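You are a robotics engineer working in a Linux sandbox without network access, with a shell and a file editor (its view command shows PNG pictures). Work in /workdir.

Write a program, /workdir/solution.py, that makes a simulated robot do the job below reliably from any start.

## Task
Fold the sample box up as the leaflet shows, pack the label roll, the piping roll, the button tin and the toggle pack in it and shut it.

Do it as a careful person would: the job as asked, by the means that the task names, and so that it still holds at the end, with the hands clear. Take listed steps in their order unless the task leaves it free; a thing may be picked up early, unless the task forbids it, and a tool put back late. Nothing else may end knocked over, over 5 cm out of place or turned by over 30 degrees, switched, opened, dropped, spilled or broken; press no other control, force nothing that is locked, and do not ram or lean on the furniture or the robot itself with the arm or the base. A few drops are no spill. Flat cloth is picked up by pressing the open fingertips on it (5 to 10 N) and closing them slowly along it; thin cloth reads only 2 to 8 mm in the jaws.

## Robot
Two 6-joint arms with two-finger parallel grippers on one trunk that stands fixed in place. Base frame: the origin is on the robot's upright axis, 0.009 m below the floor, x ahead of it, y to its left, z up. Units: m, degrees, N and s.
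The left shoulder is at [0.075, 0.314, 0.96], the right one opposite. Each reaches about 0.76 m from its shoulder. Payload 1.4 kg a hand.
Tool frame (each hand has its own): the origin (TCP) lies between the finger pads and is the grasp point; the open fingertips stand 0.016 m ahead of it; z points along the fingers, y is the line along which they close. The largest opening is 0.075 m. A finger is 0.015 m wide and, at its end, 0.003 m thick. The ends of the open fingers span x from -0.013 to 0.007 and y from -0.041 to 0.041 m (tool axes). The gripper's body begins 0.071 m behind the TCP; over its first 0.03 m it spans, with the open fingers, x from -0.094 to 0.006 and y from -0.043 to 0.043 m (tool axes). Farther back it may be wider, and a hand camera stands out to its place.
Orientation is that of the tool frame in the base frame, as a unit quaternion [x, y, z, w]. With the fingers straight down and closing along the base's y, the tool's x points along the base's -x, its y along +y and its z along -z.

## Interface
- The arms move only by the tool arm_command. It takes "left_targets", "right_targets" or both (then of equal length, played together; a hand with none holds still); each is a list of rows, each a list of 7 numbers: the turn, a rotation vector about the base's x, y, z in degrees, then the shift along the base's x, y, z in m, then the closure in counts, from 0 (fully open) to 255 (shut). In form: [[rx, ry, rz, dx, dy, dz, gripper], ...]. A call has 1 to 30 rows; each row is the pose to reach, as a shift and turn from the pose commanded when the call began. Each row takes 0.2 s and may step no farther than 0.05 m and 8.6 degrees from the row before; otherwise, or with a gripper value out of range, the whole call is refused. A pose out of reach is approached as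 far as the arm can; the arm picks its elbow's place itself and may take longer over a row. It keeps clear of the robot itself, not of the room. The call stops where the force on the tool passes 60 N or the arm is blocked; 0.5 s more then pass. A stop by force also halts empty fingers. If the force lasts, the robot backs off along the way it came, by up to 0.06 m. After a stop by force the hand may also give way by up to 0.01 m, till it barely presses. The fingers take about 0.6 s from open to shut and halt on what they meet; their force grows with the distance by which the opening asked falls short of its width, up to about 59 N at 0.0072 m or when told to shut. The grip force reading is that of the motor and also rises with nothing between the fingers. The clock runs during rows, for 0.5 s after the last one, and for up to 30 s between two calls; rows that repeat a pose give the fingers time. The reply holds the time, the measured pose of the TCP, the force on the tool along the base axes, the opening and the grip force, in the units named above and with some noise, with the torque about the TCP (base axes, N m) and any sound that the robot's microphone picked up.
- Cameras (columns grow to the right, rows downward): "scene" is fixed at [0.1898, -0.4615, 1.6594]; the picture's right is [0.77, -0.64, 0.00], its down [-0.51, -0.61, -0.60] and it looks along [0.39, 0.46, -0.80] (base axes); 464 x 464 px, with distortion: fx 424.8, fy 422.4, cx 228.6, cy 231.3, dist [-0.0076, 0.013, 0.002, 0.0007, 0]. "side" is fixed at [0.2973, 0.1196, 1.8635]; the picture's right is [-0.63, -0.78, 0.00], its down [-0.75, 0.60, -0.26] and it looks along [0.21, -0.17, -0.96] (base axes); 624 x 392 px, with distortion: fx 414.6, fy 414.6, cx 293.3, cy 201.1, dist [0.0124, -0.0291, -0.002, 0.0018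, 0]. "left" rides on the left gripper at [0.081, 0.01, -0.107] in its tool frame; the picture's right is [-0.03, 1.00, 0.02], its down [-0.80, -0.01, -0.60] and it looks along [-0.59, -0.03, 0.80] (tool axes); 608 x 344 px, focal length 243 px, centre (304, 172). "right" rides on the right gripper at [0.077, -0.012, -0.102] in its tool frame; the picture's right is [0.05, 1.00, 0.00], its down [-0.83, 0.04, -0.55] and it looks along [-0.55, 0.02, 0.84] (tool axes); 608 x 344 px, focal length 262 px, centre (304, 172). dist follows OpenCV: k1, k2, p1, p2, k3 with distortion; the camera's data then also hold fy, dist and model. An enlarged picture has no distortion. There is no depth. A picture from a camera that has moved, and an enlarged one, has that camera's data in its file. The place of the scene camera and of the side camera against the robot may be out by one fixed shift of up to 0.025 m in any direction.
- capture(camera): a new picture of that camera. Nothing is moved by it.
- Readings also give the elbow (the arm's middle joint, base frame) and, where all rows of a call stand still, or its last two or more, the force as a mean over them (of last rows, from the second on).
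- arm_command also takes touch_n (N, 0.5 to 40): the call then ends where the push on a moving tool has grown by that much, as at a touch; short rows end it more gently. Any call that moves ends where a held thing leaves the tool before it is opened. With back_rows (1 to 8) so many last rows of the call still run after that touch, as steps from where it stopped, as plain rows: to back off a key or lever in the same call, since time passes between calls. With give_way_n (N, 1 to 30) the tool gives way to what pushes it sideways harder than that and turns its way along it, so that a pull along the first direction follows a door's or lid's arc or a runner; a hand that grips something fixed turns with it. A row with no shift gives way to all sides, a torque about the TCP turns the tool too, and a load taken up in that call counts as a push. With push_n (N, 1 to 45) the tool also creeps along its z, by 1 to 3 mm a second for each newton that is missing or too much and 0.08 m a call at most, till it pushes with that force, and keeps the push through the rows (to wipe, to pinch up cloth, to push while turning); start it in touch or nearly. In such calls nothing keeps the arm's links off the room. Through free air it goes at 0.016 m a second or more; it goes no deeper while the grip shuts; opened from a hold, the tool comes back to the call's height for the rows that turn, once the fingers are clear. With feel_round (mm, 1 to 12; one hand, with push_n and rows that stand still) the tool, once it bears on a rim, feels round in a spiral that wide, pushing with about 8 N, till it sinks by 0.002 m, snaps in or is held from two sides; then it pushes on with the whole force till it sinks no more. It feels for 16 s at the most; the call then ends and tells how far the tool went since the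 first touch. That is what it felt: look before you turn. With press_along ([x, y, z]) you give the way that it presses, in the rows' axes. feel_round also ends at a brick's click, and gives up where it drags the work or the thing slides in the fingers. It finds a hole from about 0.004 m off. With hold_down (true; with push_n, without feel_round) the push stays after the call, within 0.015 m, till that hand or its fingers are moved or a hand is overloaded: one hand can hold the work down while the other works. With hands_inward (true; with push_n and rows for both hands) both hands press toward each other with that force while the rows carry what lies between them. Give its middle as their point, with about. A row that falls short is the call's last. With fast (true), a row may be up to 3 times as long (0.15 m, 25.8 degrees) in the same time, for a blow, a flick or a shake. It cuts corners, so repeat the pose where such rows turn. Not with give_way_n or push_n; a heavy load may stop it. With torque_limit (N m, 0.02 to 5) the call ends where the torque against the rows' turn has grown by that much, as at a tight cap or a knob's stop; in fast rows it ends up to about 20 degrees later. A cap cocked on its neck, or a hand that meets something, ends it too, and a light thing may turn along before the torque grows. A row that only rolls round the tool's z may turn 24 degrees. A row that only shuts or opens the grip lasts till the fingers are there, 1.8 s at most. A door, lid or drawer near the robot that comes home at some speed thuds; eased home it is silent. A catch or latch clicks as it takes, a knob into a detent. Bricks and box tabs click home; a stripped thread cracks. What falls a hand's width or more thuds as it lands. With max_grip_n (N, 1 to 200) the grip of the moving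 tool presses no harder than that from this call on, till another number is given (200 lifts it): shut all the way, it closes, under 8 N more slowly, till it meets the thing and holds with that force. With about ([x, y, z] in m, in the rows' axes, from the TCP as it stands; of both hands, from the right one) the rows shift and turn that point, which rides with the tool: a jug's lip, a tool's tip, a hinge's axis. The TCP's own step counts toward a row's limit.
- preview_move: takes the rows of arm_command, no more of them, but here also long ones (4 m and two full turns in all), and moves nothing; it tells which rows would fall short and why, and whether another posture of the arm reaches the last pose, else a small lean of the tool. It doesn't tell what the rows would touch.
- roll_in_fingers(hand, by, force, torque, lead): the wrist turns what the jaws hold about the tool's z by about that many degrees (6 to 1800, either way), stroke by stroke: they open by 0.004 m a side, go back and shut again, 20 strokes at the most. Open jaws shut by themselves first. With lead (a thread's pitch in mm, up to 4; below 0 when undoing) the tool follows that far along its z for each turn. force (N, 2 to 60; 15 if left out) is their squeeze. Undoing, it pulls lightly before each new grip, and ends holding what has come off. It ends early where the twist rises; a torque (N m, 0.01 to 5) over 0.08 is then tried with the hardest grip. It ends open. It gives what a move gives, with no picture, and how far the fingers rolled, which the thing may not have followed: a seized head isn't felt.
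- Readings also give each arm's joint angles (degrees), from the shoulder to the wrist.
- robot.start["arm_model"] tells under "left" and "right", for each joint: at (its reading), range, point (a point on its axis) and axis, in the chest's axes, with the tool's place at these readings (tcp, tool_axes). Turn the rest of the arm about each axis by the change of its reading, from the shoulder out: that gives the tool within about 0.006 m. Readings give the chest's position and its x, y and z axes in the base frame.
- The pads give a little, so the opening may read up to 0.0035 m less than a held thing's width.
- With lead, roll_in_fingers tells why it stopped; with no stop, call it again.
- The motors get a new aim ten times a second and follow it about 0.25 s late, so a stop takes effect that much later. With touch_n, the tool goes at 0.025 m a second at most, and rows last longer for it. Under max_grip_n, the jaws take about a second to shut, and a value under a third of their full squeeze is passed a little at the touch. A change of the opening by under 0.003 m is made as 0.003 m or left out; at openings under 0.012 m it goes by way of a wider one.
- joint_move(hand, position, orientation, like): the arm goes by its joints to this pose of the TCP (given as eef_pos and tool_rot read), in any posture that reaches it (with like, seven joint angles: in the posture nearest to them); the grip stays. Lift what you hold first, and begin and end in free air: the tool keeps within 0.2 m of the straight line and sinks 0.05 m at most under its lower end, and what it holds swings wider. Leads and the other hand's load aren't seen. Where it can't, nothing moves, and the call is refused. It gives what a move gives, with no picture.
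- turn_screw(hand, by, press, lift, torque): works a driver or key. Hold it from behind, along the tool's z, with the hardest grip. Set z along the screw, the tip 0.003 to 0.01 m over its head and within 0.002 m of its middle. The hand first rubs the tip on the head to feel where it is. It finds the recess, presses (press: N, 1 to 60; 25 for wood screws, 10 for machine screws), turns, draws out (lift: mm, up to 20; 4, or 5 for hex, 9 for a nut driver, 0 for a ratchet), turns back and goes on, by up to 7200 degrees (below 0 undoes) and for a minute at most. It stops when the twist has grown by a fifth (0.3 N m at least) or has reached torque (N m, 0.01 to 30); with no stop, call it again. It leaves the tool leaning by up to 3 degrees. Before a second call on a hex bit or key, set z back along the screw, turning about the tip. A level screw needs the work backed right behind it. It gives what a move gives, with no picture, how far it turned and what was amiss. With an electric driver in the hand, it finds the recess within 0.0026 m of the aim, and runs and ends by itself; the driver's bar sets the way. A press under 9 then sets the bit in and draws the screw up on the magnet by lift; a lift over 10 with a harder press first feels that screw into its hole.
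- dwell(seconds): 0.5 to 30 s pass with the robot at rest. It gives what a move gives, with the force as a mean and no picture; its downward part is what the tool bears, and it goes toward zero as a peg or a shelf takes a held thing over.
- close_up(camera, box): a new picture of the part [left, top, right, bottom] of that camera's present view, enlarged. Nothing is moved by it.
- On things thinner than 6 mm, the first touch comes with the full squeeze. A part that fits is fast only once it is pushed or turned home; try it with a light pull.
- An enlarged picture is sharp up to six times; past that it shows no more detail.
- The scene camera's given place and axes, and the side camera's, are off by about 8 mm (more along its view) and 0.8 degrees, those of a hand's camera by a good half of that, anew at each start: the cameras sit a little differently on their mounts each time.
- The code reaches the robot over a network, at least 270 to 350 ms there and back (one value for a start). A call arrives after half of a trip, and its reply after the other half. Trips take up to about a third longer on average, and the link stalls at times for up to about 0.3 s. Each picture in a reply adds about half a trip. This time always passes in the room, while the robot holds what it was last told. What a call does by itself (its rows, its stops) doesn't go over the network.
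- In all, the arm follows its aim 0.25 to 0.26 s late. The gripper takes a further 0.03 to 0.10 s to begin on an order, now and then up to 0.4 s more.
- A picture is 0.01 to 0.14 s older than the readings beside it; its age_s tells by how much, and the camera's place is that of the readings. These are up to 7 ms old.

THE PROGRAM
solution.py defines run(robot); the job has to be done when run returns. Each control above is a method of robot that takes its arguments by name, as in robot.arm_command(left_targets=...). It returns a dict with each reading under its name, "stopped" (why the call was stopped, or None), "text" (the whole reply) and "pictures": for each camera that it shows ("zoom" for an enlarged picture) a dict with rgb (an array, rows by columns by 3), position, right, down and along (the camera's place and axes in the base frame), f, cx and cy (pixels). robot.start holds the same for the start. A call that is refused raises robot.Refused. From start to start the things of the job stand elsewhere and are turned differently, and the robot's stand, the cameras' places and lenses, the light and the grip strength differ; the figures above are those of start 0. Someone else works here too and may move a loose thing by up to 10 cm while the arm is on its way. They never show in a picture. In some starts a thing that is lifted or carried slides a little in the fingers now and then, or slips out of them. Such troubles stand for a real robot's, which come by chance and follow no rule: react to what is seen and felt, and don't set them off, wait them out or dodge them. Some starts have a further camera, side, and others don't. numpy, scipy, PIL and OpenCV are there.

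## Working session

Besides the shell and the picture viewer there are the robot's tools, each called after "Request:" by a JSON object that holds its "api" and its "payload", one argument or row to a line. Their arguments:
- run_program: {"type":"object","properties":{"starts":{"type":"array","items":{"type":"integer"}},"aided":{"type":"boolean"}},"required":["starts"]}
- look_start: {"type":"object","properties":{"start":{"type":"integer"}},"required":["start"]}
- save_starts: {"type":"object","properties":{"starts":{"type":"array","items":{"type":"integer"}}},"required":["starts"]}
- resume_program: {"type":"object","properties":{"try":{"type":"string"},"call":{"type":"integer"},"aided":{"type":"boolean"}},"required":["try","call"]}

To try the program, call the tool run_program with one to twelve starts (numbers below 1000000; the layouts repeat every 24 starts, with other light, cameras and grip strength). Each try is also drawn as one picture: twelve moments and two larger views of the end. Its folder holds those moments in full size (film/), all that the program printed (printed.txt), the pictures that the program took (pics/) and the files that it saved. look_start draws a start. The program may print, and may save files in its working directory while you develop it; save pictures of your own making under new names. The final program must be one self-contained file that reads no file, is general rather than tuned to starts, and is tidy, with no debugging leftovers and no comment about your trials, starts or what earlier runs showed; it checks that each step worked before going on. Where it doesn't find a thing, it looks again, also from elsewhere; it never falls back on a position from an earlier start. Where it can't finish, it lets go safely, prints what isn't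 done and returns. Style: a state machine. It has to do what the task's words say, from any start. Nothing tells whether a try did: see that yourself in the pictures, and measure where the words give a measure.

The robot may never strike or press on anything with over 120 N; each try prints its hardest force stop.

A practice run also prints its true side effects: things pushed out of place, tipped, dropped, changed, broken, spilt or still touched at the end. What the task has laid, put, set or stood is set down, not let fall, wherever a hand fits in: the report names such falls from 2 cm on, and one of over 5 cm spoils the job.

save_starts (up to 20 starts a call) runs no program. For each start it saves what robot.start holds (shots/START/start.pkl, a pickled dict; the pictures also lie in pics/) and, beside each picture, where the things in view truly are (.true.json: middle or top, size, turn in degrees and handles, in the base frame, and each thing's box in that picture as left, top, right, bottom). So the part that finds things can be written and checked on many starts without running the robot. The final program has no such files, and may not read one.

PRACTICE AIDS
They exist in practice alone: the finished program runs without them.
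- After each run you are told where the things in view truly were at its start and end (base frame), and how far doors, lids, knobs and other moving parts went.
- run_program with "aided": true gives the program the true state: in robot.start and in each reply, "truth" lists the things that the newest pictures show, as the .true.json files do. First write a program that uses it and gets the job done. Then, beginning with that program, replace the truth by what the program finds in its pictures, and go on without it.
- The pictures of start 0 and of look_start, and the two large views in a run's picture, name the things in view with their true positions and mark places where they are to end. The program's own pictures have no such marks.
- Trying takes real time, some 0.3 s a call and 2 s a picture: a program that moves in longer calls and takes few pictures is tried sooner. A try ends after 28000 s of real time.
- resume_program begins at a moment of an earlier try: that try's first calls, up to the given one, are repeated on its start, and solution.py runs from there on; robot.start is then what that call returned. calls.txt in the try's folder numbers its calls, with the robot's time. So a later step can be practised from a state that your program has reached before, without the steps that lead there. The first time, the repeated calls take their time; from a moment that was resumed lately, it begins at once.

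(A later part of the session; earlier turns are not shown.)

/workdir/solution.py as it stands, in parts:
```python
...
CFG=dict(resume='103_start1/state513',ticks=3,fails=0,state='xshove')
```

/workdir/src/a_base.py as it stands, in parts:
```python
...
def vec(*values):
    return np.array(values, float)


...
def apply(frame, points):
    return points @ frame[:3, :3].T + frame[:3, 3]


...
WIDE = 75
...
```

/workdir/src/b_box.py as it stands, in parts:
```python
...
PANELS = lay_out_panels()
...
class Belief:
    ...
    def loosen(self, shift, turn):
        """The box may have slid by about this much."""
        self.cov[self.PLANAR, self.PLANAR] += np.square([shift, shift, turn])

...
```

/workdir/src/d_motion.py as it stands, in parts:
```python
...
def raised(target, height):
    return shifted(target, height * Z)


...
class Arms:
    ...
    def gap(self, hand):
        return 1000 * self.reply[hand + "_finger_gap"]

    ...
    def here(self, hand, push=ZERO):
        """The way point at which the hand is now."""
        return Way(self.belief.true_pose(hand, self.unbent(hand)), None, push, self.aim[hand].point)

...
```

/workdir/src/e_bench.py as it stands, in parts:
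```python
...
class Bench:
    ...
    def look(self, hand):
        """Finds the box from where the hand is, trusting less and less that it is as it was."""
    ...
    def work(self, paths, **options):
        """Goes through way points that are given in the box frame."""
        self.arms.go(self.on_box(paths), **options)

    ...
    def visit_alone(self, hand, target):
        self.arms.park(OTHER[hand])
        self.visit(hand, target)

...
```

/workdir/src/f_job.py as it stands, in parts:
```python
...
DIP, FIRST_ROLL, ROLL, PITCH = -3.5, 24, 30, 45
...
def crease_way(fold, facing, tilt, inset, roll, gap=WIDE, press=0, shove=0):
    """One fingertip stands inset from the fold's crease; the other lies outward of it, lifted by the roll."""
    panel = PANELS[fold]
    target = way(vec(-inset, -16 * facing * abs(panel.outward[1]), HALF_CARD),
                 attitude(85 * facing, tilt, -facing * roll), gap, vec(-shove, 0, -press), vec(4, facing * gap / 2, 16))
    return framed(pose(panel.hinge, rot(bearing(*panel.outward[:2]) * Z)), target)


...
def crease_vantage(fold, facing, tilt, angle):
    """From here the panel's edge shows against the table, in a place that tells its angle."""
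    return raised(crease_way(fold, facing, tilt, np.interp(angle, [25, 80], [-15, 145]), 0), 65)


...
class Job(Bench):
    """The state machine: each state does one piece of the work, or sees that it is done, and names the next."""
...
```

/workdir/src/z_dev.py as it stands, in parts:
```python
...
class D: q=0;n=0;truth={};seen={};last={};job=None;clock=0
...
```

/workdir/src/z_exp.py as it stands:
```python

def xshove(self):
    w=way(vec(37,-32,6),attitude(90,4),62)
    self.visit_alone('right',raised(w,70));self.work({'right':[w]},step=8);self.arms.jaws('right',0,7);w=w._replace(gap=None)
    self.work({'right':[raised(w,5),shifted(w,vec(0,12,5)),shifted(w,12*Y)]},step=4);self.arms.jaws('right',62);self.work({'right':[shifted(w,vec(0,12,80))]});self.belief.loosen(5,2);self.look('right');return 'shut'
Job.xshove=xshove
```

```bash
cd /workdir && cp src/z_exp.py dev/xshove.py; : > src/z_exp.py; ./build "ticks=200,fails=3,idle=5"; nproc; ./dryall | cut -c1-150
```

```text
2
s0 S[388 14 -62] S[426 46 -110] E[417 35 -98] E[424 15 -77] W[487 19 49] W[590 35 54] L[394 -39 -12] pack[397 2 -50] shut[452 -36 8] None t1175 r:carr
s1 S[375 6 130] S[390 45 178] S[406 -5 -67] E[424 10 -77] E[414 42 -97] W[456 9 -16] W[487 19 49] W[551 -2 51] L[397 -37 -12] pack[398 1 -50] shut[390
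s2 E[424 9 -77] E[417 39 -98] W[460 9 -14] W[487 19 49] W[551 -2 51] L[397 -37 -12] pack[398 1 -50] shut[390 -50 0] None t1156 r:carry:31=1 l:put:4=14
s3 S[422 50 -110] E[416 37 -98] E[424 19 -76] W[487 19 49] W[551 -2 51] L[397 -37 -12] pack[400 1 -50] shut[390 -50 0] None t1167 l:put:4=17 l:put:10=
s4 S[407 -9 -68] E[424 18 -76] E[415 41 -97] W[461 17 -14] W[487 19 49] W[551 -2 51] L[397 -37 -12] pack[399 0 -50] shut[390 -50 0] None t1128 l:conve
s5 S[403 -2 -67] E[424 14 -77] E[415 37 -98] W[460 8 -10] W[487 19 49] W[551 -2 51] L[397 -37 -12] pack[399 1 -50] shut[390 -50 0] None t1154 r:take:3
s6 S[409 -8 -68] E[424 13 -77] E[414 43 -97] W[460 14 -15] W[487 19 49] W[562 11 51] L[397 -37 -12] pack[399 1 -50] shut[395 -50 0] None t1153 r:carry
s7 S[403 -94 104] E[373 82 -54] E[399 77 -69] E[354 106 -83] F[447 98 -74] W[455 38 -10] W[489 18 49] W[564 132 65] L[397 -37 -12] pack[399 0 -50] shu
s8 S[410 30 -122] E[419 31 -99] E[424 14 -77] W[487 19 49] W[562 11 51] L[397 -37 -12] pack[399 1 -50] shut[394 -51 0] None t1146 l:convey:3=4 l:put:4
s9 S[382 8 -54] S[420 69 -108] E[414 41 -97] E[424 14 -77] W[487 19 49] W[553 11 52] L[397 -37 -12] pack[397 2 -50] shut[390 -50 0] None t1165 r:carry
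s10 S[420 79 -107] E[408 53 -96] E[424 12 -77] W[487 19 49] W[553 5 52] L[397 -37 -12] pack[400 0 -50] shut[390 -50 0] None t1145 r:carry:31=-1 l:put:
s11 S[402 12 145] S[425 49 -110] E[414 41 -97] E[424 14 -77] W[487 19 49] W[551 -2 51] L[397 -37 -12] pack[398 1 -50] shut[390 -50 0] None t1184 l:put
```

Request:
{"api": "run_program", "payload": {
  "starts": [0,2,4,5,6,31],
  "aided": true
}}

```text
start 0: the program ran to its end; ended at 1621 s after 582 calls; force stops 0; side effects: none; picture: runs/110_start0/film.png
truly, at the start (base frame, m): sample box middle [0.462, 0.105, 0.75], turned -63.0 degrees; label roll middle [0.498, -0.111, 0.759]; sample box inside top [0.464, 0.106, 0.752], turned -63.0 degrees; piping roll middle [0.482, -0.208, 0.759]; button tin middle [0.45, 0.304, 0.759], turned 62.0 degrees; toggle pack middle [0.584, 0.346, 0.76], turned -33.0 degrees; sample box left side middle [0.413, 0.203, 0.75], turned to 0.0 degrees (shut 90.0, open 0.0); sample box left front ear middle [0.326, 0.159, 0.75], turned to -0.0 degrees (shut 90.0, open 0.0); sample box left back ear middle [0.497, 0.246, 0.75], turned to 0.0 degrees (shut 90.0, open 0.0)
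truly, at the end (base frame, m): sample box middle [0.444, -0.043, 0.75], turned 4.0 degrees; label roll middle [0.411, -0.068, 0.761]; sample box inside top [0.444, -0.041, 0.752], turned 4.0 degrees; piping roll middle [0.484, -0.055, 0.762]; button tin middle [0.478, -0.003, 0.762], turned -38.0 degrees; toggle pack middle [0.409, -0.013, 0.763], turned 3.0 degrees; sample box left front ear middle [0.392, -0.116, 0.774], turned to 89.6 degrees (shut 90.0, open 0.0); sample box wall top middle [0.449, -0.112, 0.798], turned to 85.4 degrees (shut 90.0, open 0.0); sample box front wall middle [0.449, -0.115, 0.774], turned to 89.4 degrees (shut 90.0, open 0.0); sample box inner wall middle [0.449, -0.108, 0.775], turned to 93.7 degrees (shut 90.0, open 0.0); sample box lid flap middle [0.448, -0.103, 0.772], turned to 84.4 degrees (shut 90.0, open 0.0); sample box left side middle [0.358, -0.05, 0.774], turned to 89.7 degrees (shut 90.0, open 0.0); sample box left lid wing middle [0.365, -0.044, 0.776], turned to 100.4 degrees (shut 90.0, open 0.0); sample box left back ear middle [0.379, 0.021, 0.774], turned to 89.4 degrees (shut 90.0, open 0.0); sample box right front ear middle [0.506, -0.107, 0.774], turned to 89.6 degrees (shut 90.0, open 0.0); sample box back wall middle [0.439, 0.029, 0.774], turned to 87.6 degrees (shut 90.0, open 0.0)
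truly, parts that move: sample box left side turns from 90 (shut) to 0 (open) degrees: 0 at the start, 0 to 138.6 on the way, 89.7 at the end; sample box left front ear turns from 90 (shut) to 0 (open) degrees: -0 at the start, -8.5 to 148.3 on the way, 89.6 at the end; sample box left back ear turns from 90 (shut) to 0 (open) degrees: 0 at the start, -8.5 to 154 on the way, 89.4 at the end; sample box front wall turns from 90 (shut) to 0 (open) degrees: -0 at the start, -0 to 90.8 on the way, 89.4 at the end; sample box left lid wing turns from 90 (shut) to 0 (open) degrees: 0 at the start, 0 to 170.4 on the way, 100.4 at the end; sample box wall top turns from 90 (shut) to 0 (open) degrees: -0 at the start, -0 to 99 on the way, 85.4 at the end; sample box inner wall turns from 90 (shut) to 0 (open) degrees: -0 at the start, -0 to 109.9 on the way, 93.7 at the end; sample box back wall turns from 90 (shut) to 0 (open) degrees: -0 at the start, -0.9 to 90.6 on the way, 87.6 at the end

start 2: the program ran to its end; ended at 1636 s after 586 calls; force stops 0; side effects: none; picture: runs/110_start2/film.png
truly, at the start (base frame, m): sample box middle [0.395, -0.072, 0.741], turned -75.0 degrees; label roll middle [0.477, 0.178, 0.75]; sample box inside top [0.397, -0.071, 0.742], turned -75.0 degrees; piping roll middle [0.305, 0.258, 0.75]; button tin middle [0.242, -0.261, 0.749], turned 76.0 degrees; toggle pack middle [0.202, -0.356, 0.749], turned -4.0 degrees; sample box right front ear middle [0.33, -0.203, 0.741], turned to -0.0 degrees (shut 90.0, open 0.0); sample box right side middle [0.424, -0.178, 0.741], turned to 0.0 degrees (shut 90.0, open 0.0); sample box wall top middle [0.277, -0.103, 0.741], turned to -0.0 degrees (shut 90.0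, open 0.0); sample box inner wall middle [0.252, -0.11, 0.741], turned to 0.0 degrees (shut 90.0, open 0.0); sample box front wall middle [0.303, -0.096, 0.741], turned to -0.0 degrees (shut 90.0, open 0.0); sample box left front ear middle [0.273, 0.01, 0.741], turned to -0.0 degrees (shut 90.0, open 0.0); sample box left side middle [0.367, 0.035, 0.741], turned to 0.0 degrees (shut 90.0, open 0.0); sample box right back ear middle [0.515, -0.153, 0.741], turned to 0.0 degrees (shut 90.0, open 0.0); sample box left back ear middle [0.459, 0.059, 0.741], turned to 0.0 degrees (shut 90.0, open 0.0); sample box back wall middle [0.487, -0.047, 0.741], turned to -0.0 degrees (shut 90.0, open 0.0)
truly, at the end (base frame, m): sample box middle [0.394, -0.064, 0.741], turned -4.0 degrees; sample box inside top [0.394, -0.062, 0.742], turned -4.0 degrees; piping roll middle [0.36, -0.025, 0.753]; button tin middle [0.355, -0.079, 0.752], turned 87.0 degrees; sample box left front ear middle [0.333, -0.129, 0.764], turned to 89.6 degrees (shut 90.0, open 0.0); sample box wall top middle [0.39, -0.133, 0.788], turned to 83.8 degrees (shut 90.0, open 0.0); sample box front wall middle [0.389, -0.136, 0.765], turned to 89.4 degrees (shut 90.0, open 0.0); sample box inner wall middle [0.39, -0.129, 0.766], turned to 95.3 degrees (shut 90.0, open 0.0); sample box lid flap middle [0.39, -0.124, 0.762], turned to 84.4 degrees (shut 90.0, open 0.0); sample box right front ear middle [0.447, -0.136, 0.765], turned to 89.6 degrees (shut 90.0, open 0.0); leaflet middle [0.595, -0.503, 0.872], turned -102.0 degrees; sample box left side middle [0.308, -0.059, 0.765], turned to 91.1 degrees (shut 90.0, open 0.0); sample box left lid wing middle [0.314, -0.054, 0.767], turned to 93.9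 degrees (shut 90.0, open 0.0); sample box lid middle [0.394, -0.057, 0.785], turned to 95.3 degrees (shut 90.0, open 0.0); sample box left back ear middle [0.339, 0.008, 0.764], turned to 89.6 degrees (shut 90.0, open 0.0); sample box right lid wing middle [0.473, -0.064, 0.767], turned to 98.9 degrees (shut 90.0, open 0.0)
truly, parts that move: sample box right front ear turns from 90 (shut) to 0 (open) degrees: -0 at the start, -13.6 to 150.1 on the way, 89.6 at the end; sample box right side turns from 90 (shut) to 0 (open) degrees: 0 at the start, 0 to 141 on the way, 88.9 at the end; sample box wall top turns from 90 (shut) to 0 (open) degrees: -0 at the start, -0 to 98.2 on the way, 83.8 at the end; sample box inner wall turns from 90 (shut) to 0 (open) degrees: 0 at the start, 0 to 109.7 on the way, 95.3 at the end; sample box front wall turns from 90 (shut) to 0 (open) degrees: -0 at the start, -0 to 91.1 on the way, 89.4 at the end; sample box left front ear turns from 90 (shut) to 0 (open) degrees: -0 at the start, -2.3 to 150.6 on the way, 89.6 at the end; sample box left side turns from 90 (shut) to 0 (open) degrees: 0 at the start, 0 to 135.5 on the way, 91.1 at the end; sample box right back ear turns from 90 (shut) to 0 (open) degrees: 0 at the start, -13.5 to 152.9 on the way, 89.8 at the end

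start 4: the program ran to its end; ended at 1051 s after 360 calls; force stops 0; side effects: none; picture: runs/110_start4/film.png
truly, at the start (base frame, m): sample box middle [0.449, 0.05, 0.732], turned -105.0 degrees; label roll middle [0.387, -0.375, 0.741]; sample box inside top [0.451, 0.049, 0.734], turned -105.0 degrees; piping roll middle [0.368, -0.205, 0.741]; button tin middle [0.266, 0.217, 0.741], turned 17.0 degrees; toggle pack middle [0.411, 0.26, 0.741], turned 160.0 degrees; sample box right side middle [0.421, -0.057, 0.732], turned to 0.0 degrees (shut 90.0, open 0.0); sample box right front ear middle [0.326, -0.031, 0.732], turned to -0.0 degrees (shut 90.0, open 0.0); sample box inner wall middle [0.305, 0.088, 0.732], turned to 0.0 degrees (shut 90.0, open 0.0); sample box left front ear middle [0.383, 0.181, 0.732], turned to -0.0 degrees (shut 90.0, open 0.0); sample box wall top middle [0.331, 0.081, 0.732], turned to -0.0 degrees (shut 90.0, open 0.0); sample box front wall middle [0.357, 0.074, 0.732], turned to -0.0 degrees (shut 90.0, open 0.0); sample box right back ear middle [0.512, -0.081, 0.732], turned to 0.0 degrees (shut 90.0, open 0.0); sample box left side middle [0.477, 0.156, 0.732], turned to 0.0 degrees (shut 90.0, open 0.0); sample box right lid wing middle [0.605, -0.095, 0.732], turned to 0.0 degrees (shut 90.0, open 0.0); sample box back wall middle [0.541, 0.025, 0.732], turned to -0.0 degrees (shut 90.0, open 0.0)
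truly, at the end (base frame, m): sample box middle [0.495, 0.02, 0.733], turned 48.0 degrees; label roll middle [0.387, -0.375, 0.741]; sample box inside top [0.494, 0.021, 0.734], turned 48.0 degrees; piping roll middle [0.446, -0.297, 0.741]; button tin middle [0.309, 0.39, 0.741], turned 119.0 degrees; toggle pack middle [0.406, 0.364, 0.741], turned -169.0 degrees; sample box right lid wing middle [0.421, 0.22, 0.733], turned to 0.3 degrees (shut 90.0, open 0.0); sample box right back ear middle [0.485, 0.11, 0.756], turned to 91.0 degrees (shut 90.0, open 0.0); sample box lid middle [0.357, 0.144, 0.732], turned to 0.0 degrees (shut 90.0, open 0.0); sample box lid flap middle [0.293, 0.201, 0.733], turned to 0.1 degrees (shut 90.0, open 0.0); sample box back wall middle [0.424, 0.084, 0.733], turned to -0.0 degrees (shut 90.0, open 0.0); sample box right side middle [0.553, 0.085, 0.756], turned to 88.9 degrees (shut 90.0, open 0.0); sample box left back ear middle [0.404, 0.021, 0.756], turned to 90.0 degrees (shut 90.0, open 0.0); sample box left lid wing middle [0.288, 0.071, 0.733], turned to 0.1 degrees (shut 90.0, open 0.0); sample box right front ear middle [0.584, 0.018, 0.757], turned to 89.6 degrees (shut 90.0, open 0.0); sample box wall top middle [0.546, -0.026, 0.78], turned to 84.0 degrees (shut 90.0, open 0.0)
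truly, parts that move: sample box right side turns from 90 (shut) to 0 (open) degrees: 0 at the start, 0 to 129.7 on the way, 88.9 at the end; sample box right front ear turns from 90 (shut) to 0 (open) degrees: -0 at the start, -0 to 149.5 on the way, 89.6 at the end; sample box inner wall turns from 90 (shut) to 0 (open) degrees: 0 at the start, 0 to 101.8 on the way, 95.1 at the end; sample box left front ear turns from 90 (shut) to 0 (open) degrees: -0 at the start, -2.9 to 149 on the way, 89.6 at the end; sample box wall top turns from 90 (shut) to 0 (open) degrees: -0 at the start, -0 to 97.4 on the way, 84 at the end; sample box front wall turns from 90 (shut) to 0 (open) degrees: -0 at the start, -0 to 91.5 on the way, 89.4 at the end; sample box right back ear turns from 90 (shut) to 0 (open) degrees: 0 at the start, 0 to 155.4 on the way, 91 at the end; sample box left side turns from 90 (shut) to 0 (open) degrees: 0 at the start, 0 to 135.9 on the way, 90.5 at the end

start 5: the program ran to its end; ended at 1627 s after 586 calls; force stops 0; side effects: none; picture: runs/110_start5/film.png
truly, at the start (base frame, m): sample box middle [0.415, -0.014, 0.74], turned -107.0 degrees; label roll middle [0.584, 0.181, 0.749]; sample box inside top [0.417, -0.014, 0.742], turned -107.0 degrees; piping roll middle [0.396, -0.407, 0.748]; button tin middle [0.453, 0.201, 0.749], turned -133.0 degrees; toggle pack middle [0.341, -0.236, 0.749], turned -10.0 degrees; sample box right front ear middle [0.29, -0.091, 0.74], turned to -0.0 degrees (shut 90.0, open 0.0); sample box right side middle [0.383, -0.119, 0.74], turned to 0.0 degrees (shut 90.0, open 0.0); sample box right back ear middle [0.474, -0.146, 0.74], turned to 0.0 degrees (shut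 90.0, open 0.0); sample box front wall middle [0.324, 0.013, 0.74], turned to -0.0 degrees (shut 90.0, open 0.0); sample box wall top middle [0.298, 0.021, 0.74], turned to -0.0 degrees (shut 90.0, open 0.0); sample box inner wall middle [0.273, 0.029, 0.74], turned to 0.0 degrees (shut 90.0, open 0.0); sample box back wall middle [0.506, -0.041, 0.74], turned to -0.0 degrees (shut 90.0, open 0.0); sample box right lid wing middle [0.567, -0.163, 0.74], turned to 0.0 degrees (shut 90.0, open 0.0); sample box left front ear middle [0.353, 0.119, 0.74], turned to -0.0 degrees (shut 90.0, open 0.0); sample box left side middle [0.447, 0.092, 0.74], turned to 0.0 degrees (shut 90.0, open 0.0)
truly, at the end (base frame, m): sample box middle [0.4, -0.062, 0.74], turned -2.0 degrees; label roll middle [0.432, -0.03, 0.752]; sample box inside top [0.4, -0.06, 0.742], turned -2.0 degrees; piping roll middle [0.365, -0.083, 0.751]; button tin middle [0.363, -0.029, 0.752], turned 76.0 degrees; toggle pack middle [0.432, -0.091, 0.752], turned 176.0 degrees; sample box left front ear middle [0.34, -0.128, 0.764], turned to 89.6 degrees (shut 90.0, open 0.0); sample box wall top middle [0.397, -0.13, 0.788], turned to 86.1 degrees (shut 90.0, open 0.0); sample box front wall middle [0.397, -0.133, 0.764], turned to 89.4 degrees (shut 90.0, open 0.0); sample box inner wall middle [0.397, -0.126, 0.765], turned to 93.0 degrees (shut 90.0, open 0.0); sample box lid flap middle [0.397, -0.122, 0.768], turned to 86.9 degrees (shut 90.0, open 0.0); sample box right front ear middle [0.454, -0.132, 0.764], turned to 89.6 degrees (shut 90.0, open 0.0); sample box left side middle [0.313, -0.058, 0.764], turned to 89.6 degrees (shut 90.0, open 0.0); sample box left lid wing middle [0.321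, -0.055, 0.77], turned to 99.8 degrees (shut 90.0, open 0.0); sample box lid middle [0.4, -0.054, 0.787], turned to 92.7 degrees (shut 90.0, open 0.0); sample box left back ear middle [0.342, 0.009, 0.764], turned to 89.4 degrees (shut 90.0, open 0.0)
truly, parts that move: sample box right front ear turns from 90 (shut) to 0 (open) degrees: -0 at the start, -14.5 to 149.9 on the way, 89.6 at the end; sample box right side turns from 90 (shut) to 0 (open) degrees: 0 at the start, 0 to 141.4 on the way, 89.9 at the end; sample box right back ear turns from 90 (shut) to 0 (open) degrees: 0 at the start, -14.4 to 154.6 on the way, 89.4 at the end; sample box front wall turns from 90 (shut) to 0 (open) degrees: -0 at the start, -0 to 91.4 on the way, 89.4 at the end; sample box wall top turns from 90 (shut) to 0 (open) degrees: -0 at the start, -0 to 97.5 on the way, 86.1 at the end; sample box inner wall turns from 90 (shut) to 0 (open) degrees: 0 at the start, 0 to 107.3 on the way, 93 at the end; sample box back wall turns from 90 (shut) to 0 (open) degrees: -0 at the start, -1 to 90.7 on the way, 87.4 at the end; sample box right lid wing turns from 90 (shut) to 0 (open) degrees: 0 at the start, 0 to 167.4 on the way, 98.6 at the end

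start 6: the program ran to its end; ended at 1543 s after 553 calls; force stops 0; side effects: none; picture: runs/110_start6/film.png
truly, at the start (base frame, m): sample box middle [0.48, -0.082, 0.746], turned -54.0 degrees; label roll middle [0.549, -0.304, 0.754]; sample box inside top [0.481, -0.081, 0.747], turned -54.0 degrees; piping roll middle [0.63, 0.17, 0.753]; button tin middle [0.373, 0.173, 0.753], turned 82.0 degrees; toggle pack middle [0.402, -0.308, 0.754], turned -110.0 degrees; sample box inner wall middle [0.36, -0.17, 0.746], turned to 0.0 degrees (shut 90.0, open 0.0); sample box wall top middle [0.381, -0.155, 0.746], turned to -0.0 degrees (shut 90.0, open 0.0); sample box front wall middle [0.403, -0.139, 0.746], turned to -0.0 degrees (shut 90.0, open 0.0); sample box right front ear middle [0.466, -0.229, 0.746], turned to -0.0 degrees (shut 90.0, open 0.0); sample box left front ear middle [0.336, -0.051, 0.746], turned to -0.0 degrees (shut 90.0, open 0.0); sample box right side middle [0.545, -0.171, 0.746], turned to 0.0 degrees (shut 90.0, open 0.0); sample box left side middle [0.415, 0.006, 0.746], turned to 0.0 degrees (shut 90.0, open 0.0); sample box back wall middle [0.557, -0.026, 0.746], turned to -0.0 degrees (shut 90.0, open 0.0); sample box right back ear middle [0.621, -0.115, 0.746], turned to 0.0 degrees (shut 90.0, open 0.0); sample box left back ear middle [0.492, 0.062, 0.746], turned to 0.0 degrees (shut 90.0, open 0.0)
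truly, at the end (base frame, m): sample box middle [0.402, -0.064, 0.746], turned -1.0 degrees; label roll middle [0.366, -0.088, 0.757]; sample box inside top [0.402, -0.062, 0.747], turned -1.0 degrees; piping roll middle [0.426, -0.034, 0.756]; button tin middle [0.363, -0.03, 0.756], turned 14.0 degrees; toggle pack middle [0.44, -0.087, 0.757], turned -2.0 degrees; sample box left front ear middle [0.344, -0.132, 0.769], turned to 89.6 degrees (shut 90.0, open 0.0); sample box wall top middle [0.401, -0.133, 0.793], turned to 85.8 degrees (shut 90.0, open 0.0); sample box front wall middle [0.401, -0.136, 0.769], turned to 89.4 degrees (shut 90.0, open 0.0); sample box inner wall middle [0.401, -0.129, 0.77], turned to 93.3 degrees (shut 90.0, open 0.0); sample box lid flap middle [0.401, -0.124, 0.769], turned to 85.2 degrees (shut 90.0, open 0.0); sample box right front ear middle [0.458, -0.133, 0.769], turned to 89.6 degrees (shut 90.0, open 0.0); sample box left side middle [0.316, -0.063, 0.769], turned to 89.8 degrees (shut 90.0, open 0.0); sample box left lid wing middle [0.323, -0.058, 0.773], turned to 98.0 degrees (shut 90.0, open 0.0); sample box lid middle [0.402, -0.057, 0.79], turned to 94.5 degrees (shut 90.0, open 0.0); sample box right lid wing middle [0.483, -0.061, 0.773], turned to 94.3 degrees (shut 90.0, open 0.0)
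truly, parts that move: sample box inner wall turns from 90 (shut) to 0 (open) degrees: 0 at the start, 0 to 103.2 on the way, 93.3 at the end; sample box wall top turns from 90 (shut) to 0 (open) degrees: -0 at the start, -0 to 98.2 on the way, 85.8 at the end; sample box front wall turns from 90 (shut) to 0 (open) degrees: -0 at the start, -0 to 91.3 on the way, 89.4 at the end; sample box right front ear turns from 90 (shut) to 0 (open) degrees: -0 at the start, -9 to 148.1 on the way, 89.6 at the end; sample box left front ear turns from 90 (shut) to 0 (open) degrees: -0 at the start, -13.7 to 147 on the way, 89.6 at the end; sample box right side turns from 90 (shut) to 0 (open) degrees: 0 at the start, 0 to 138.8 on the way, 90.4 at the end; sample box left side turns from 90 (shut) to 0 (open) degrees: 0 at the start, 0 to 141 on the way, 89.8 at the end; sample box back wall turns from 90 (shut) to 0 (open) degrees: -0 at the start, -0.8 to 90.7 on the way, 87.5 at the end

start 31: the program ran to its end; ended at 1467 s after 523 calls; force stops 0; side effects: trim box is still touched; picture: runs/110_start31/film.png
truly, at the start (base frame, m): sample box middle [0.438, 0.131, 0.735], turned 104.0 degrees; label roll middle [0.278, -0.112, 0.743]; sample box inside top [0.436, 0.131, 0.736], turned 104.0 degrees; piping roll middle [0.493, -0.031, 0.743]; button tin middle [0.231, 0.362, 0.743], turned 156.0 degrees; toggle pack middle [0.462, 0.396, 0.743], turned -172.0 degrees; sample box left lid wing middle [0.279, -0.011, 0.735], turned to 0.0 degrees (shut 90.0, open 0.0); sample box lid middle [0.258, 0.087, 0.735], turned to -0.0 degrees (shut 90.0, open 0.0); sample box left back ear middle [0.372, 0.002, 0.735], turned to 0.0 degrees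 (shut 90.0, open 0.0); sample box lid flap middle [0.175, 0.066, 0.735], turned to -0.0 degrees (shut 90.0, open 0.0); sample box right back ear middle [0.319, 0.215, 0.735], turned to 0.0 degrees (shut 90.0, open 0.0); sample box back wall middle [0.345, 0.108, 0.735], turned to -0.0 degrees (shut 90.0, open 0.0); sample box right lid wing middle [0.231, 0.183, 0.735], turned to 0.0 degrees (shut 90.0, open 0.0); sample box right side middle [0.411, 0.238, 0.735], turned to 0.0 degrees (shut 90.0, open 0.0); sample box left side middle [0.464, 0.024, 0.735], turned to 0.0 degrees (shut 90.0, open 0.0); sample box right front ear middle [0.506, 0.262, 0.735], turned to -0.0 degrees (shut 90.0, open 0.0)
truly, at the end (base frame, m): sample box middle [0.389, -0.035, 0.735], turned -3.0 degrees; label roll middle [0.294, -0.301, 0.743]; sample box inside top [0.389, -0.033, 0.736], turned -3.0 degrees; piping roll middle [0.468, -0.308, 0.743]; button tin middle [0.299, 0.365, 0.743], turned 92.0 degrees; toggle pack middle [0.462, 0.396, 0.743], turned -172.0 degrees; sample box lid flap middle [0.401, 0.235, 0.74], turned to 15.7 degrees (shut 90.0, open 0.0); sample box inner wall middle [0.386, -0.1, 0.76], turned to 98.2 degrees (shut 90.0, open 0.0); sample box front wall middle [0.385, -0.107, 0.758], turned to 89.5 degrees (shut 90.0, open 0.0); sample box wall top middle [0.385, -0.104, 0.782], turned to 80.8 degrees (shut 90.0, open 0.0); sample box left side middle [0.302, -0.031, 0.758], turned to 90.3 degrees (shut 90.0, open 0.0); sample box left front ear middle [0.328, -0.101, 0.758], turned to 89.6 degrees (shut 90.0, open 0.0); sample box right front ear middle [0.443, -0.106, 0.759], turned to 89.6 degrees (shut 90.0, open 0.0); sample box left back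 ear middle [0.332, 0.036, 0.758], turned to 88.5 degrees (shut 90.0, open 0.0); sample box right side middle [0.476, -0.039, 0.758], turned to 88.7 degrees (shut 90.0, open 0.0); sample box lid middle [0.397, 0.15, 0.735], turned to -0.1 degrees (shut 90.0, open 0.0)
truly, parts that move: sample box left lid wing turns from 90 (shut) to 0 (open) degrees: 0 at the start, 0 to 165.7 on the way, 98.9 at the end; sample box lid turns from 90 (shut) to 0 (open) degrees: -0 at the start, -0.2 to 0.1 on the way, -0.1 at the end; sample box left back ear turns from 90 (shut) to 0 (open) degrees: 0 at the start, -14.5 to 152.4 on the way, 88.5 at the end; sample box lid flap turns from 90 (shut) to 0 (open) degrees: -0 at the start, -0 to 99.5 on the way, 15.7 at the end; sample box right back ear turns from 90 (shut) to 0 (open) degrees: 0 at the start, -3.5 to 153.2 on the way, 88.6 at the end; sample box back wall turns from 90 (shut) to 0 (open) degrees: -0 at the start, -0.9 to 0.5 on the way, 0 at the end; sample box right lid wing turns from 90 (shut) to 0 (open) degrees: 0 at the start, 0 to 169.1 on the way, 99.7 at the end; sample box right side turns from 90 (shut) to 0 (open) degrees: 0 at the start, 0 to 136.2 on the way, 88.7 at the end
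```

```bash
cd /workdir; ./sm 110 | cut -c1-800
```

```text
110_start0 |survey@0 miss24 |clear_table@26 |sides@74 r:rs16 -0 13 30 50 l:ls8 -0 15 32 50 |ears@154 |front@221 stop266 |wings@284 l:rw0 0 17 40 miss319 65 l:lw8 0 17 34 stop357 miss363 64 |flap@370 l:f8 0 14 37 |raise_back@402 miss422 |pack@445 |shut@524 miss537 |None@574 t1603
110_start2 |survey@0 |clear_table@26 |sides@71 r:rs8 -0 14 31 51 r:ls8 0 12 32 46 |ears@134 |front@203 stop247 stop254 |wings@268 l:rw0 -0 16 31 41 stop316 70 l:lw0 0 17 40 miss363 miss363 miss363 !(box is not where it was) |flap@374 l:f8 0 16 37 |raise_back@407 |pack@450 |shut@529 miss542 |None@578 t1618
110_start4 |survey@0 |clear_table@26 |sides@60 l:ls16 0 1 12 18 36 57 r:rs16 0 2 1 4 14 30 52 |ears@171 |front@238 stop286 |wings@300 l:rw0 -0 6 7 7 7     if D.idle>=CFG.get('idle',4): raise KeyError('no progress') KeyError: 'no progress' t1025
110_start5 |survey@0 |clear_table@26 |sides@60 l:ls16 -0 11 19 38 r:rs16 -0 12 32 50 |ears@132 |front@201 stop230 |wings@263 l:rw0 0 12 20 42 l:lw0 0 18 40 |flap@347 l:f8 -0 12 31 |raise_back@381 miss424 |pack@424 stop459 !(button tin slipped out of fingers) |shut@527 |None@578 t1609
110_start6 |survey@0 |clear_table@26 |sides@60 r:ls8 -0 16 32 50 r:rs16 -0 15 35 54 |ears@131 |front@198 stop244 stop248 |wings@263 l:rw0 -0 15 36 l:lw8 0 17 39 |flap@339 l:f8 -0 15 37 |raise_back@373 miss415 |pack@416 |shut@495 |None@545 t1525
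110_start31 |survey@0 miss24 |clear_table@26 |sides@60 r:ls8 -0 11 20 35 53 r:rs8 0 r:ls8 77 r:rs16 13 28 43 |ears@169 |front@238 stop292 stop297 stop298 |wings@320 l:rw8 -0 16 l:rw0 36 miss362 miss362 63 l:lw0 0 15 37 l:lw8 90 |flap@408 l:f8 0 14 35 |raise_back@440 miss447 !(card is not between fingers) miss465 !(card is not between fingers) miss499 !(card is not between fingers) miss521 !(card is not between fingers) t1416
```

```bash
cd /workdir; M=14 ./rg 110 4 60 80; M=28 ./rg 110 4 300 336; M=22 ./rg 110 31 432 460
```

```text
60 SIGHT button tin 0.79 [301.8 388.2] [-7.2 -1.8]
60 STROKE left left side -1 16 0
62 SEE l q0.99 m[-1 0 1] e[-11 -3 0 0]
64 crease:17 l[-80 -1 3] g64/0 F[0 0 -4]
65 crease:24 l[-78 -2 2] g64/0 F[4 0 -36]
66 crease:25 l[-81 -2 2] g53/7 F[4 0 -36]
67 crease:31 l[-82 0 3] g42/0 F[4 0 -36] | ls=2
70 SEE l q0.99 m[1 -2 0] e[-10 -2 -1 -1]
70 STROKE left left side -1 16 1
72 crease:17 l[-80 1 3] g64/0 F[0 0 -4]
73 crease:24 l[-78 0 2] g64/0 F[4 0 -36]
74 crease:25 l[-80 -1 3] g52/8 F[4 0 -36]
75 crease:31 l[-81 1 3] g45/9 F[4 0 -36] | ls=29
77 crease:34 l[-104 2 67] g75/0 | ls=12

300 SEE r q0.97 m[-1 1 0] e[-11 -4 2 0]
303 SEE l q0.87 m[2 0 0] e[-10 -2 1 0]
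306 carry:31 l[-90 -1 23] g2/24 F[0 0 -1] | box[465 23 733 -14 0]
307 release:1 l[-87 -2 24] g40/0 F[0 0 -1]
309 SEE l q0.96 m[2 -2 0] e[-9 -4 2 0]
309 BRING False [458. 20. -13.] l[-59,-15,-88,30] all -89 crowd 0
312 SEE l q0.92 m[1 1 0] e[-9 -5 2 -1]
315 carry:31 l[-90 3 22] g2/24 F[0 0 -1] | box[495 21 733 48 0]
316 release:1 l[-89 2 22] g40/0 F[0 0 -1]
318 SEE l q0.94 m[2 1 0] e[-8 -5 2 0]
318 BRING False [487. 16. 48.] l[13,15,34,36] all 14 crowd 0
318 STROKE left right wing -1 0 -0
320 SEE l q0.98 m[-2 -1 0] e[-9 -3 2 0]
322 crease:17 l[75 192 1] g55/0 F[0 0 -4]
323 crease:24 l[75 190 0] g55/0 F[-4 0 -36]
324 crease:25 l[76 189 1] g45/14 F[-4 0 -36]
325 crease:31 l[76 188 4] g34/0 F[-4 0 -36]
328 SEE l q1.00 m[0 -2 0] e[-11 -2 2 0] rw+6
328 STROKE left right wing -1 0 6
330 crease:17 l[75 193 1] g55/0 F[0 0 -4]
331 crease:24 l[74 191 0] g55/0 F[-4 0 -36]
332 crease:25 l[76 190 1] g45/15 F[-4 0 -36]
333 crease:31 l[76 189 4] g34/0 F[-4 0 -36]
336 SEE l q1.00 m[0 0 0] e[-11 -2 2 0] rw+6
336 STROKE left right wing -1 0 7

432 crease:34 l[-15 238 65] g75/0 | f=35 box[383 -50 735 -13 0]
433 SEE l q1.00 m[-5 9 0] e[6 1 2 0]2 rbe+9 lbe+13
433 STROKE left flap -1 8 35
435 crease:17 l[-17 215 3] g75/0 F[0 0 -4]
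436 crease:30 l[-14 210 3] g66/6 F[0 -4 -27] | box[381 -56 735 -13 0]
437 crease:31 l[-13 208 5] g32/0 F[0 -4 -27] | f=100 box[377 -65 735 -14 0]
439 crease:34 l[-18 144 65] g75/0 | f=57
440 SEE l q0.94 m[1 15 0] e[4 2 2 0]2 rbe+10 lbe+14
440 BRING True [380. -63. -14.] r[17] l[46,25,14,42] all 15 crowd 0
443 SEE r q0.71 m[1 1 0] e[4 1 2 0] fw+33 iw+3 rfe-14 rbe+6 lfe-14 lbe+14
444 hold:3 r[0 8 3] g0/45 F[0 0 -3] | box[383 -59 735 -14 0]
445 hold:4 r[-3 5 1] g0/45 F[0 0 -22]
447 MISS l q0.39 m[0 0 0] e[-3 -5 2 0] fw+33 iw+3 rfe-14 lfe-14 lbe+14
447 SEE l q0.90 m[-5 -7 0] e[2 1 2 0]3 iw+3 rfe-14 lfe-14 lbe+14
448 take:3 l[1 269 13] g40/1 | f=0
449 take:4 l[4 264 13] g0/6 | f=18
459 SEE l q0.88 m[-6 -10 0] e[6 8 2 0] fw-63 iw+3 f+31 lfe-16 lbe+14
```

```bash
cd /workdir && cat > src/z_exp.py <<'E'

def xstroke(self,hand,stance,dip=DIP,inset=8,grip=18,shove=4,press=36,stops=(0,3,6,9,12,15,18,24),order=4,per=2,name=''):
    arms,belief,fold=self.arms,self.belief,stance[0];panel=PANELS[fold];wide=panel.length+inset+8;log=D.log;D.log=open('/dev/null','w')
    self.visit_alone(hand,crease_vantage(*stance,0))
    def at(roll,gap=wide,force=0): return crease_way(*stance,inset,roll,gap,force,shove*(force==press))
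    def ins():
        T=inv(belief.box)@arms.here(hand).tool;return (panel.hinge-apply(T,vec(4,stance[1]*arms.gap(hand)/2,16)))@panel.outward,np.degrees(np.arcsin(-stance[1]*T[2,1]))
    def st(): return 'i%.0f r%.1f g%.1f/%.0f a%.1f'%(*ins(),arms.gap(hand),arms.reply[hand+'_finger_force'],D.truth[fold]['now'])
    self.work({hand:[raised(at(0),h) for h in(60,12)]});self.work({hand:[at(dip+1),at(dip+1,wide,4)]},step=6)
    inset=ins()[0];gap=panel.length+inset;self.work({hand:[at(dip,wide,press)]});out=[st()]
    w=lambda r:at(r,gap,press)._replace(gap=panel.length-order)
    self.work({hand:[w(dip)]},rest=4,max_grip_n=grip);out.append(st());last=dip
    for r in stops:
        self.work({hand:[w(x) for x in np.linspace(last,r,int(np.ceil((r-last)/per))+1)[1:]]});last=r;out.append(st())
        if arms.reply[hand+'_finger_force']<2: break
    ok=D.truth[fold]['now']>18
    self.work({hand:[*[at(last,*s) for s in np.linspace((gap,press-1),(WIDE,15),7)],at(last-4,WIDE),raised(at(0,WIDE),60),crease_vantage(*stance,0)]},max_grip_n=200)
    belief.loosen(4,2);self.look(hand);D.log=log;print('X',name,' | '.join(out),'rest',D.truth[fold]['now'],file=log);return ok
def xrun(self):
    for v in CFG['variants']:
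        if xstroke(self,CFG['hand'],CFG['stance'],name=str(v),**v): break
Job.xrun=xrun
E
./build "resume='110_start4/state318',ticks=1,state='xrun',hand='left',stance=('right wing',-1,0),variants=[{},dict(dip=-6),dict(dip=-6,grip=24,shove=7)]"; sed -n '/^class Belief/,$p' src/b_box.py
```

```text
class Belief:
    """One Kalman filter over the box's pose and folds, the cameras' mounts and the arms' reading errors."""

    BOX, PLANAR, MODES = 4 + len(FOLDS), [0, 1, 3], 90
    JITTER = vec(0.5, 0.5, 0.5, 0.25, 0.25, 0.25)

    def __init__(self):
        spread = [80, 100, 12, 180] + [0.2] * len(FOLDS)
        self.mount, self.arm = {}, {}
        for hand in SIDE:
            self.mount[hand] = np.arange(6) + len(spread)
            self.arm[hand] = np.arange(self.MODES) + len(spread) + 6
            spread += [7, 5, 7, 0.4, 0.4, 0.4] + [1] * self.MODES
        self.mean = np.zeros(len(spread))
        self.mean[:3] = 450, 0, 740
        self.cov = np.diag(np.square(spread))

    @property
    def box(self):
        return flat_pose(*self.mean[:4])

    @property
    def table(self):
        return self.mean[2] - HALF_CARD

    def angle(self, fold):
        return self.mean[4 + FOLDS.index(fold)]

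    def doubt(self, fold):
        return np.sqrt(np.diag(self.cov)[4 + FOLDS.index(fold)])

    def expect(self, fold, angle, spread):
        index = 4 + FOLDS.index(fold)
        self.cov[index] = self.cov[:, index] = 0
        self.mean[index], self.cov[index, index] = angle, spread ** 2

    def loosen(self, shift, turn):
        """The box may have slid by about this much."""
        self.cov[self.PLANAR, self.PLANAR] += np.square([shift, shift, turn])

    def unsettle(self, folds, spread):
        """Those of these folds that have been bent may have given by about this much."""
        for fold in folds:
            if self.angle(fold) > 10 and self.doubt(fold) < spread:
                self.expect(fold, self.angle(fold), spread)

    def true_pose(self, hand, read):
        return nudge(read, error_modes(hand, read) @ self.mean[self.arm[hand]])

    def reading_for(self, hand, true):
        read = true
        for _ in range(2):
            read = nudge(true, -error_modes(hand, read) @ self.mean[self.arm[hand]])
        return read

    def camera(self, view):
        return self.true_pose(view.hand, view.tool) @ nudge(view.mount, self.mean[self.mount[view.hand]])

    def see_fingertips(self, view, gap):
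        """Learns how the camera sits on the hand from where both fingertips show."""
        tips = vec(*[(6, side * (gap / 2 + 1.9), 16) for side in (-1, 1)])
        found = [find_fingertip(view, tip) for tip in tips]
        if any(pixel is None for pixel in found):
            return False
        index = self.mount[view.hand]

        def predict(error):
            return view.pixels(apply(inv(nudge(view.mount, error)), tips - [[0, -0.6, 0], [0, 0.6, 0]])).ravel()

        error, cov = self.mean[index], self.cov[np.ix_(index, index)]
        for _ in range(3):
            slope = np.transpose([predict(error + 0.01 * step) - predict(error) for step in np.eye(6)]) / 0.01
            surprise = np.ravel(found) - predict(error) + slope @ (error - self.mean[index])
            weight = inv(slope @ cov @ slope.T + 0.1 * np.eye(4))
            gain = self.cov[:, index] @ slope.T @ weight
            error = self.mean[index] + gain[index] @ surprise
        if surprise @ weight @ surprise > 25:
            return False
        self.mean += gain @ surprise
        self.cov -= gain @ slope @ self.cov[index]
        return True

    def see_box(self, view, search=False):
        """Fits the box's outline in the view and, if that succeeds, learns from it."""
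        pick = np.eye(len(self.mean))
        link = np.vstack([pick[:self.BOX], pick[self.mount[view.hand]],
                          error_modes(view.hand, view.tool) @ pick[self.arm[view.hand]]])
        prior, cov = link @ self.mean, link @ self.cov @ link.T
        cov[-6:, -6:] += np.diag(self.JITTER ** 2)
        fit = OutlineFit(view, prior, cov)
        starts = fit.likely_starts() if search else fit.fold_starts()
        quality, state, left_over = max((fit.refine(start) for start in starts), key=fit.credit)
        if quality < 0.7:
            return False
        gain = self.cov @ link.T @ inv(cov)
        self.mean += gain @ (state - prior)
        self.cov -= gain @ (cov - left_over) @ gain.T
        self.cov = (self.cov + self.cov.T) / 2
        return True


class OutlineFit:
    """Fits a state (box pose, folds, mount error, tool error) with a Gaussian prior to one view."""

    def __init__(self, view, prior, cov):
        self.view, self.prior, self.cov = view, prior, cov

    def poses(self, state):
        camera = nudge(self.view.tool, state[-6:]) @ nudge(self.view.mount, state[-12:-6])
        return panel_poses(inv(camera) @ flat_pose(*state[:4]), state[4:-12])

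    def overlap(self, state):
        model, card = silhouette(self.view, self.poses(state), 4), self.view.card[::4, ::4]
        return np.count_nonzero(model & card) / (1 + np.count_nonzero(model & ~self.view.dark[::4, ::4] | card))

    def credit(self, result):
        """A fit's quality, less a little for folds that are not where they were expected."""
        quality, state, _ = result
        surprise = abs(state - self.prior)[4:Belief.BOX] / np.sqrt(np.diag(self.cov))[4:Belief.BOX]
        return quality - 0.015 * min(surprise.max(), 4)

    def fold_starts(self):
        """The prior, and the same with the folds that are in doubt anywhere from flat to beyond their prior."""
        spread = np.sqrt(np.diag(self.cov))
        spread[:4] = spread[Belief.BOX:] = spread[spread < 6] = 0
        furthest = np.where(spread, self.prior + spread, 0)
        parts = np.linspace(0, 1, int(np.ceil(furthest.max() / 9)))
        return [self.prior, *(np.where(spread, part * furthest, self.prior) for part in parts)]

    def likely_starts(self):
        """A few states whose silhouettes cover the card well, found by random search."""
        random = np.random.default_rng(0)
        spread = np.sqrt(np.diag(self.cov)) * (np.arange(len(self.prior)) < Belief.BOX)

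        def best(states, count):
            return sorted(states, key=self.overlap)[-count:]

        def around(state, scale, count):
            return [state, *(state + scale * random.normal(size=(count, len(state))))]

        starts = best(around(self.prior, spread, 600), 24)
        for scale, kept in ((30, 24), (20, 20), (15, 16), (12, 12), (8, 8), (5, 6), (3, 5)):
            scale = np.minimum(spread / 2, np.where(np.arange(len(spread)) == 3, scale / 2, scale))
            starts = best([best(around(start, scale, 25), 1)[0] for start in starts], kept)
        return starts

    def refine(self, state):
        """Gives the share of the outline that fits, the fitted state and its covariance."""
        view, stiffness, prior = self.view, inv(self.cov), self.prior.copy()
        prior[4:Belief.BOX] = state[4:Belief.BOX]
        for reach in (36, 26, 18, 12, 8, 5, 4, 4):
            chosen, normals, found, sought = match_outline(view, self.poses(state), reach)
            if len(chosen) < 25:
                return 0, state, self.cov

            def misses(trial):
                return ((found - view.pixels(edge_points(self.poses(trial), chosen))) * normals).sum(1)

            miss = misses(state)
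            slope = np.transpose([miss - misses(state + 0.01 * step) for step in np.eye(len(state))]) / 0.01
            move = np.zeros(len(state))
            for _ in range(4):
                weight = (1 + ((miss - slope @ move) / (0.25 * reach)) ** 2) ** -1.5 / (0.4 * reach) ** 2
                information = slope.T @ (slope * weight[:, None]) + stiffness
                move = np.linalg.solve(information, slope.T @ (weight * miss) + stiffness @ (prior - state))
            state = state + move
        return np.count_nonzero(abs(miss - slope @ move) < 2) / max(sought, 50), state, inv(information)
```

Request:
{"api": "resume_program", "payload": {
  "try": "110_start4",
  "call": 318,
  "aided": true
}}

```text
start 4: the program ran to its end; ended at 1003 s after 39 calls; force stops 0; side effects: none; picture: runs/111_start4/film.png
truly, at the start (base frame, m): sample box middle [0.449, 0.05, 0.732], turned -105.0 degrees; label roll middle [0.387, -0.375, 0.741]; sample box inside top [0.451, 0.049, 0.734], turned -105.0 degrees; piping roll middle [0.368, -0.205, 0.741]; button tin middle [0.266, 0.217, 0.741], turned 17.0 degrees; toggle pack middle [0.411, 0.26, 0.741], turned 160.0 degrees; sample box right side middle [0.421, -0.057, 0.732], turned to 0.0 degrees (shut 90.0, open 0.0); sample box right front ear middle [0.326, -0.031, 0.732], turned to -0.0 degrees (shut 90.0, open 0.0); sample box inner wall middle [0.305, 0.088, 0.732], turned to 0.0 degrees (shut 90.0, open 0.0); sample box left front ear middle [0.383, 0.181, 0.732], turned to -0.0 degrees (shut 90.0, open 0.0); sample box wall top middle [0.331, 0.081, 0.732], turned to -0.0 degrees (shut 90.0, open 0.0); sample box front wall middle [0.357, 0.074, 0.732], turned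 to -0.0 degrees (shut 90.0, open 0.0); sample box right back ear middle [0.512, -0.081, 0.732], turned to 0.0 degrees (shut 90.0, open 0.0); sample box left side middle [0.477, 0.156, 0.732], turned to 0.0 degrees (shut 90.0, open 0.0); sample box right lid wing middle [0.605, -0.095, 0.732], turned to 0.0 degrees (shut 90.0, open 0.0); sample box back wall middle [0.541, 0.025, 0.732], turned to -0.0 degrees (shut 90.0, open 0.0)
truly, at the end (base frame, m): sample box middle [0.495, 0.021, 0.733], turned 48.0 degrees; label roll middle [0.387, -0.375, 0.741]; sample box inside top [0.494, 0.022, 0.734], turned 48.0 degrees; piping roll middle [0.446, -0.297, 0.741]; button tin middle [0.309, 0.39, 0.741], turned 119.0 degrees; toggle pack middle [0.406, 0.364, 0.741], turned -169.0 degrees; sample box lid flap middle [0.294, 0.202, 0.733], turned to 0.1 degrees (shut 90.0, open 0.0); sample box right lid wing middle [0.422, 0.221, 0.733], turned to 1.1 degrees (shut 90.0, open 0.0); sample box lid middle [0.357, 0.144, 0.732], turned to 0.0 degrees (shut 90.0, open 0.0); sample box left lid wing middle [0.288, 0.072, 0.733], turned to 0.1 degrees (shut 90.0, open 0.0); sample box right back ear middle [0.485, 0.111, 0.756], turned to 91.0 degrees (shut 90.0, open 0.0); sample box back wall middle [0.424, 0.084, 0.733], turned to -0.1 degrees (shut 90.0, open 0.0); sample box left side middle [0.437, -0.043, 0.756], turned to 90.5 degrees (shut 90.0, open 0.0); sample box left back ear middle [0.404, 0.022, 0.756], turned to 90.0 degrees (shut 90.0, open 0.0); sample box left front ear middle [0.508, -0.067, 0.756], turned to 89.6 degrees (shut 90.0, open 0.0); sample box right side middle [0.553, 0.085, 0.756], turned to 88.9 degrees (shut 90.0, open 0.0)
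truly, parts that move: sample box right side turns from 90 (shut) to 0 (open) degrees: 0 at the start, 0 to 129.7 on the way, 88.9 at the end; sample box right front ear turns from 90 (shut) to 0 (open) degrees: -0 at the start, -0 to 149.5 on the way, 89.6 at the end; sample box inner wall turns from 90 (shut) to 0 (open) degrees: 0 at the start, 0 to 101.8 on the way, 95.1 at the end; sample box left front ear turns from 90 (shut) to 0 (open) degrees: -0 at the start, -2.9 to 149 on the way, 89.6 at the end; sample box wall top turns from 90 (shut) to 0 (open) degrees: -0 at the start, -0 to 97.4 on the way, 84 at the end; sample box front wall turns from 90 (shut) to 0 (open) degrees: -0 at the start, -0 to 91.5 on the way, 89.4 at the end; sample box right back ear turns from 90 (shut) to 0 (open) degrees: 0 at the start, 0 to 155.4 on the way, 91 at the end; sample box left side turns from 90 (shut) to 0 (open) degrees: 0 at the start, 0 to 135.9 on the way, 90.5 at the end
```

```bash
cd /workdir; grep "^X\|Error\|TROUBLE" runs/111_start4/log.txt | cut -c1-420
```

```text
X {} i7 r-2.7 g55.0/0 a0.1 | i6 r-2.9 g45.5/15 a0.2 | i6 r-0.1 g44.2/14 a3.9 | i-0 r3.6 g37.6/16 a7.9 | i0 r6.3 g37.2/13 a9.6 | i1 r8.9 g34.1/0 a1.0 rest 1.0
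X {'dip': -6} i3 r-3.3 g54.8/0 a1.0 | i-1 r-3.6 g39.7/10 a1.1 | i-2 r0.4 g36.5/10 a4.6 | i-2 r3.4 g34.3/0 a0.9 rest 0.3
X {'dip': -6, 'grip': 24, 'shove': 7} i5 r-3.6 g54.7/0 a0.3 | i-1 r-3.8 g37.8/12 a0.1 | i1 r0.1 g37.6/11 a4.1 | i1 r2.7 g37.4/10 a6.9 | i1 r5.1 g37.4/10 a8.8 | i2 r8.0 g34.7/0 a1.1 rest 1.1
```

```bash
cd /workdir; ./build "resume='110_start4/state318',ticks=1,state='xrun',hand='left',stance=('right wing',-1,0),variants=[dict(inset=13,order=-3),dict(inset=18,order=-8),dict(inset=13,order=-3,shove=8),dict(inset=18,order=-6,shove=11,grip=24)]"
```

```text
(no output)
```

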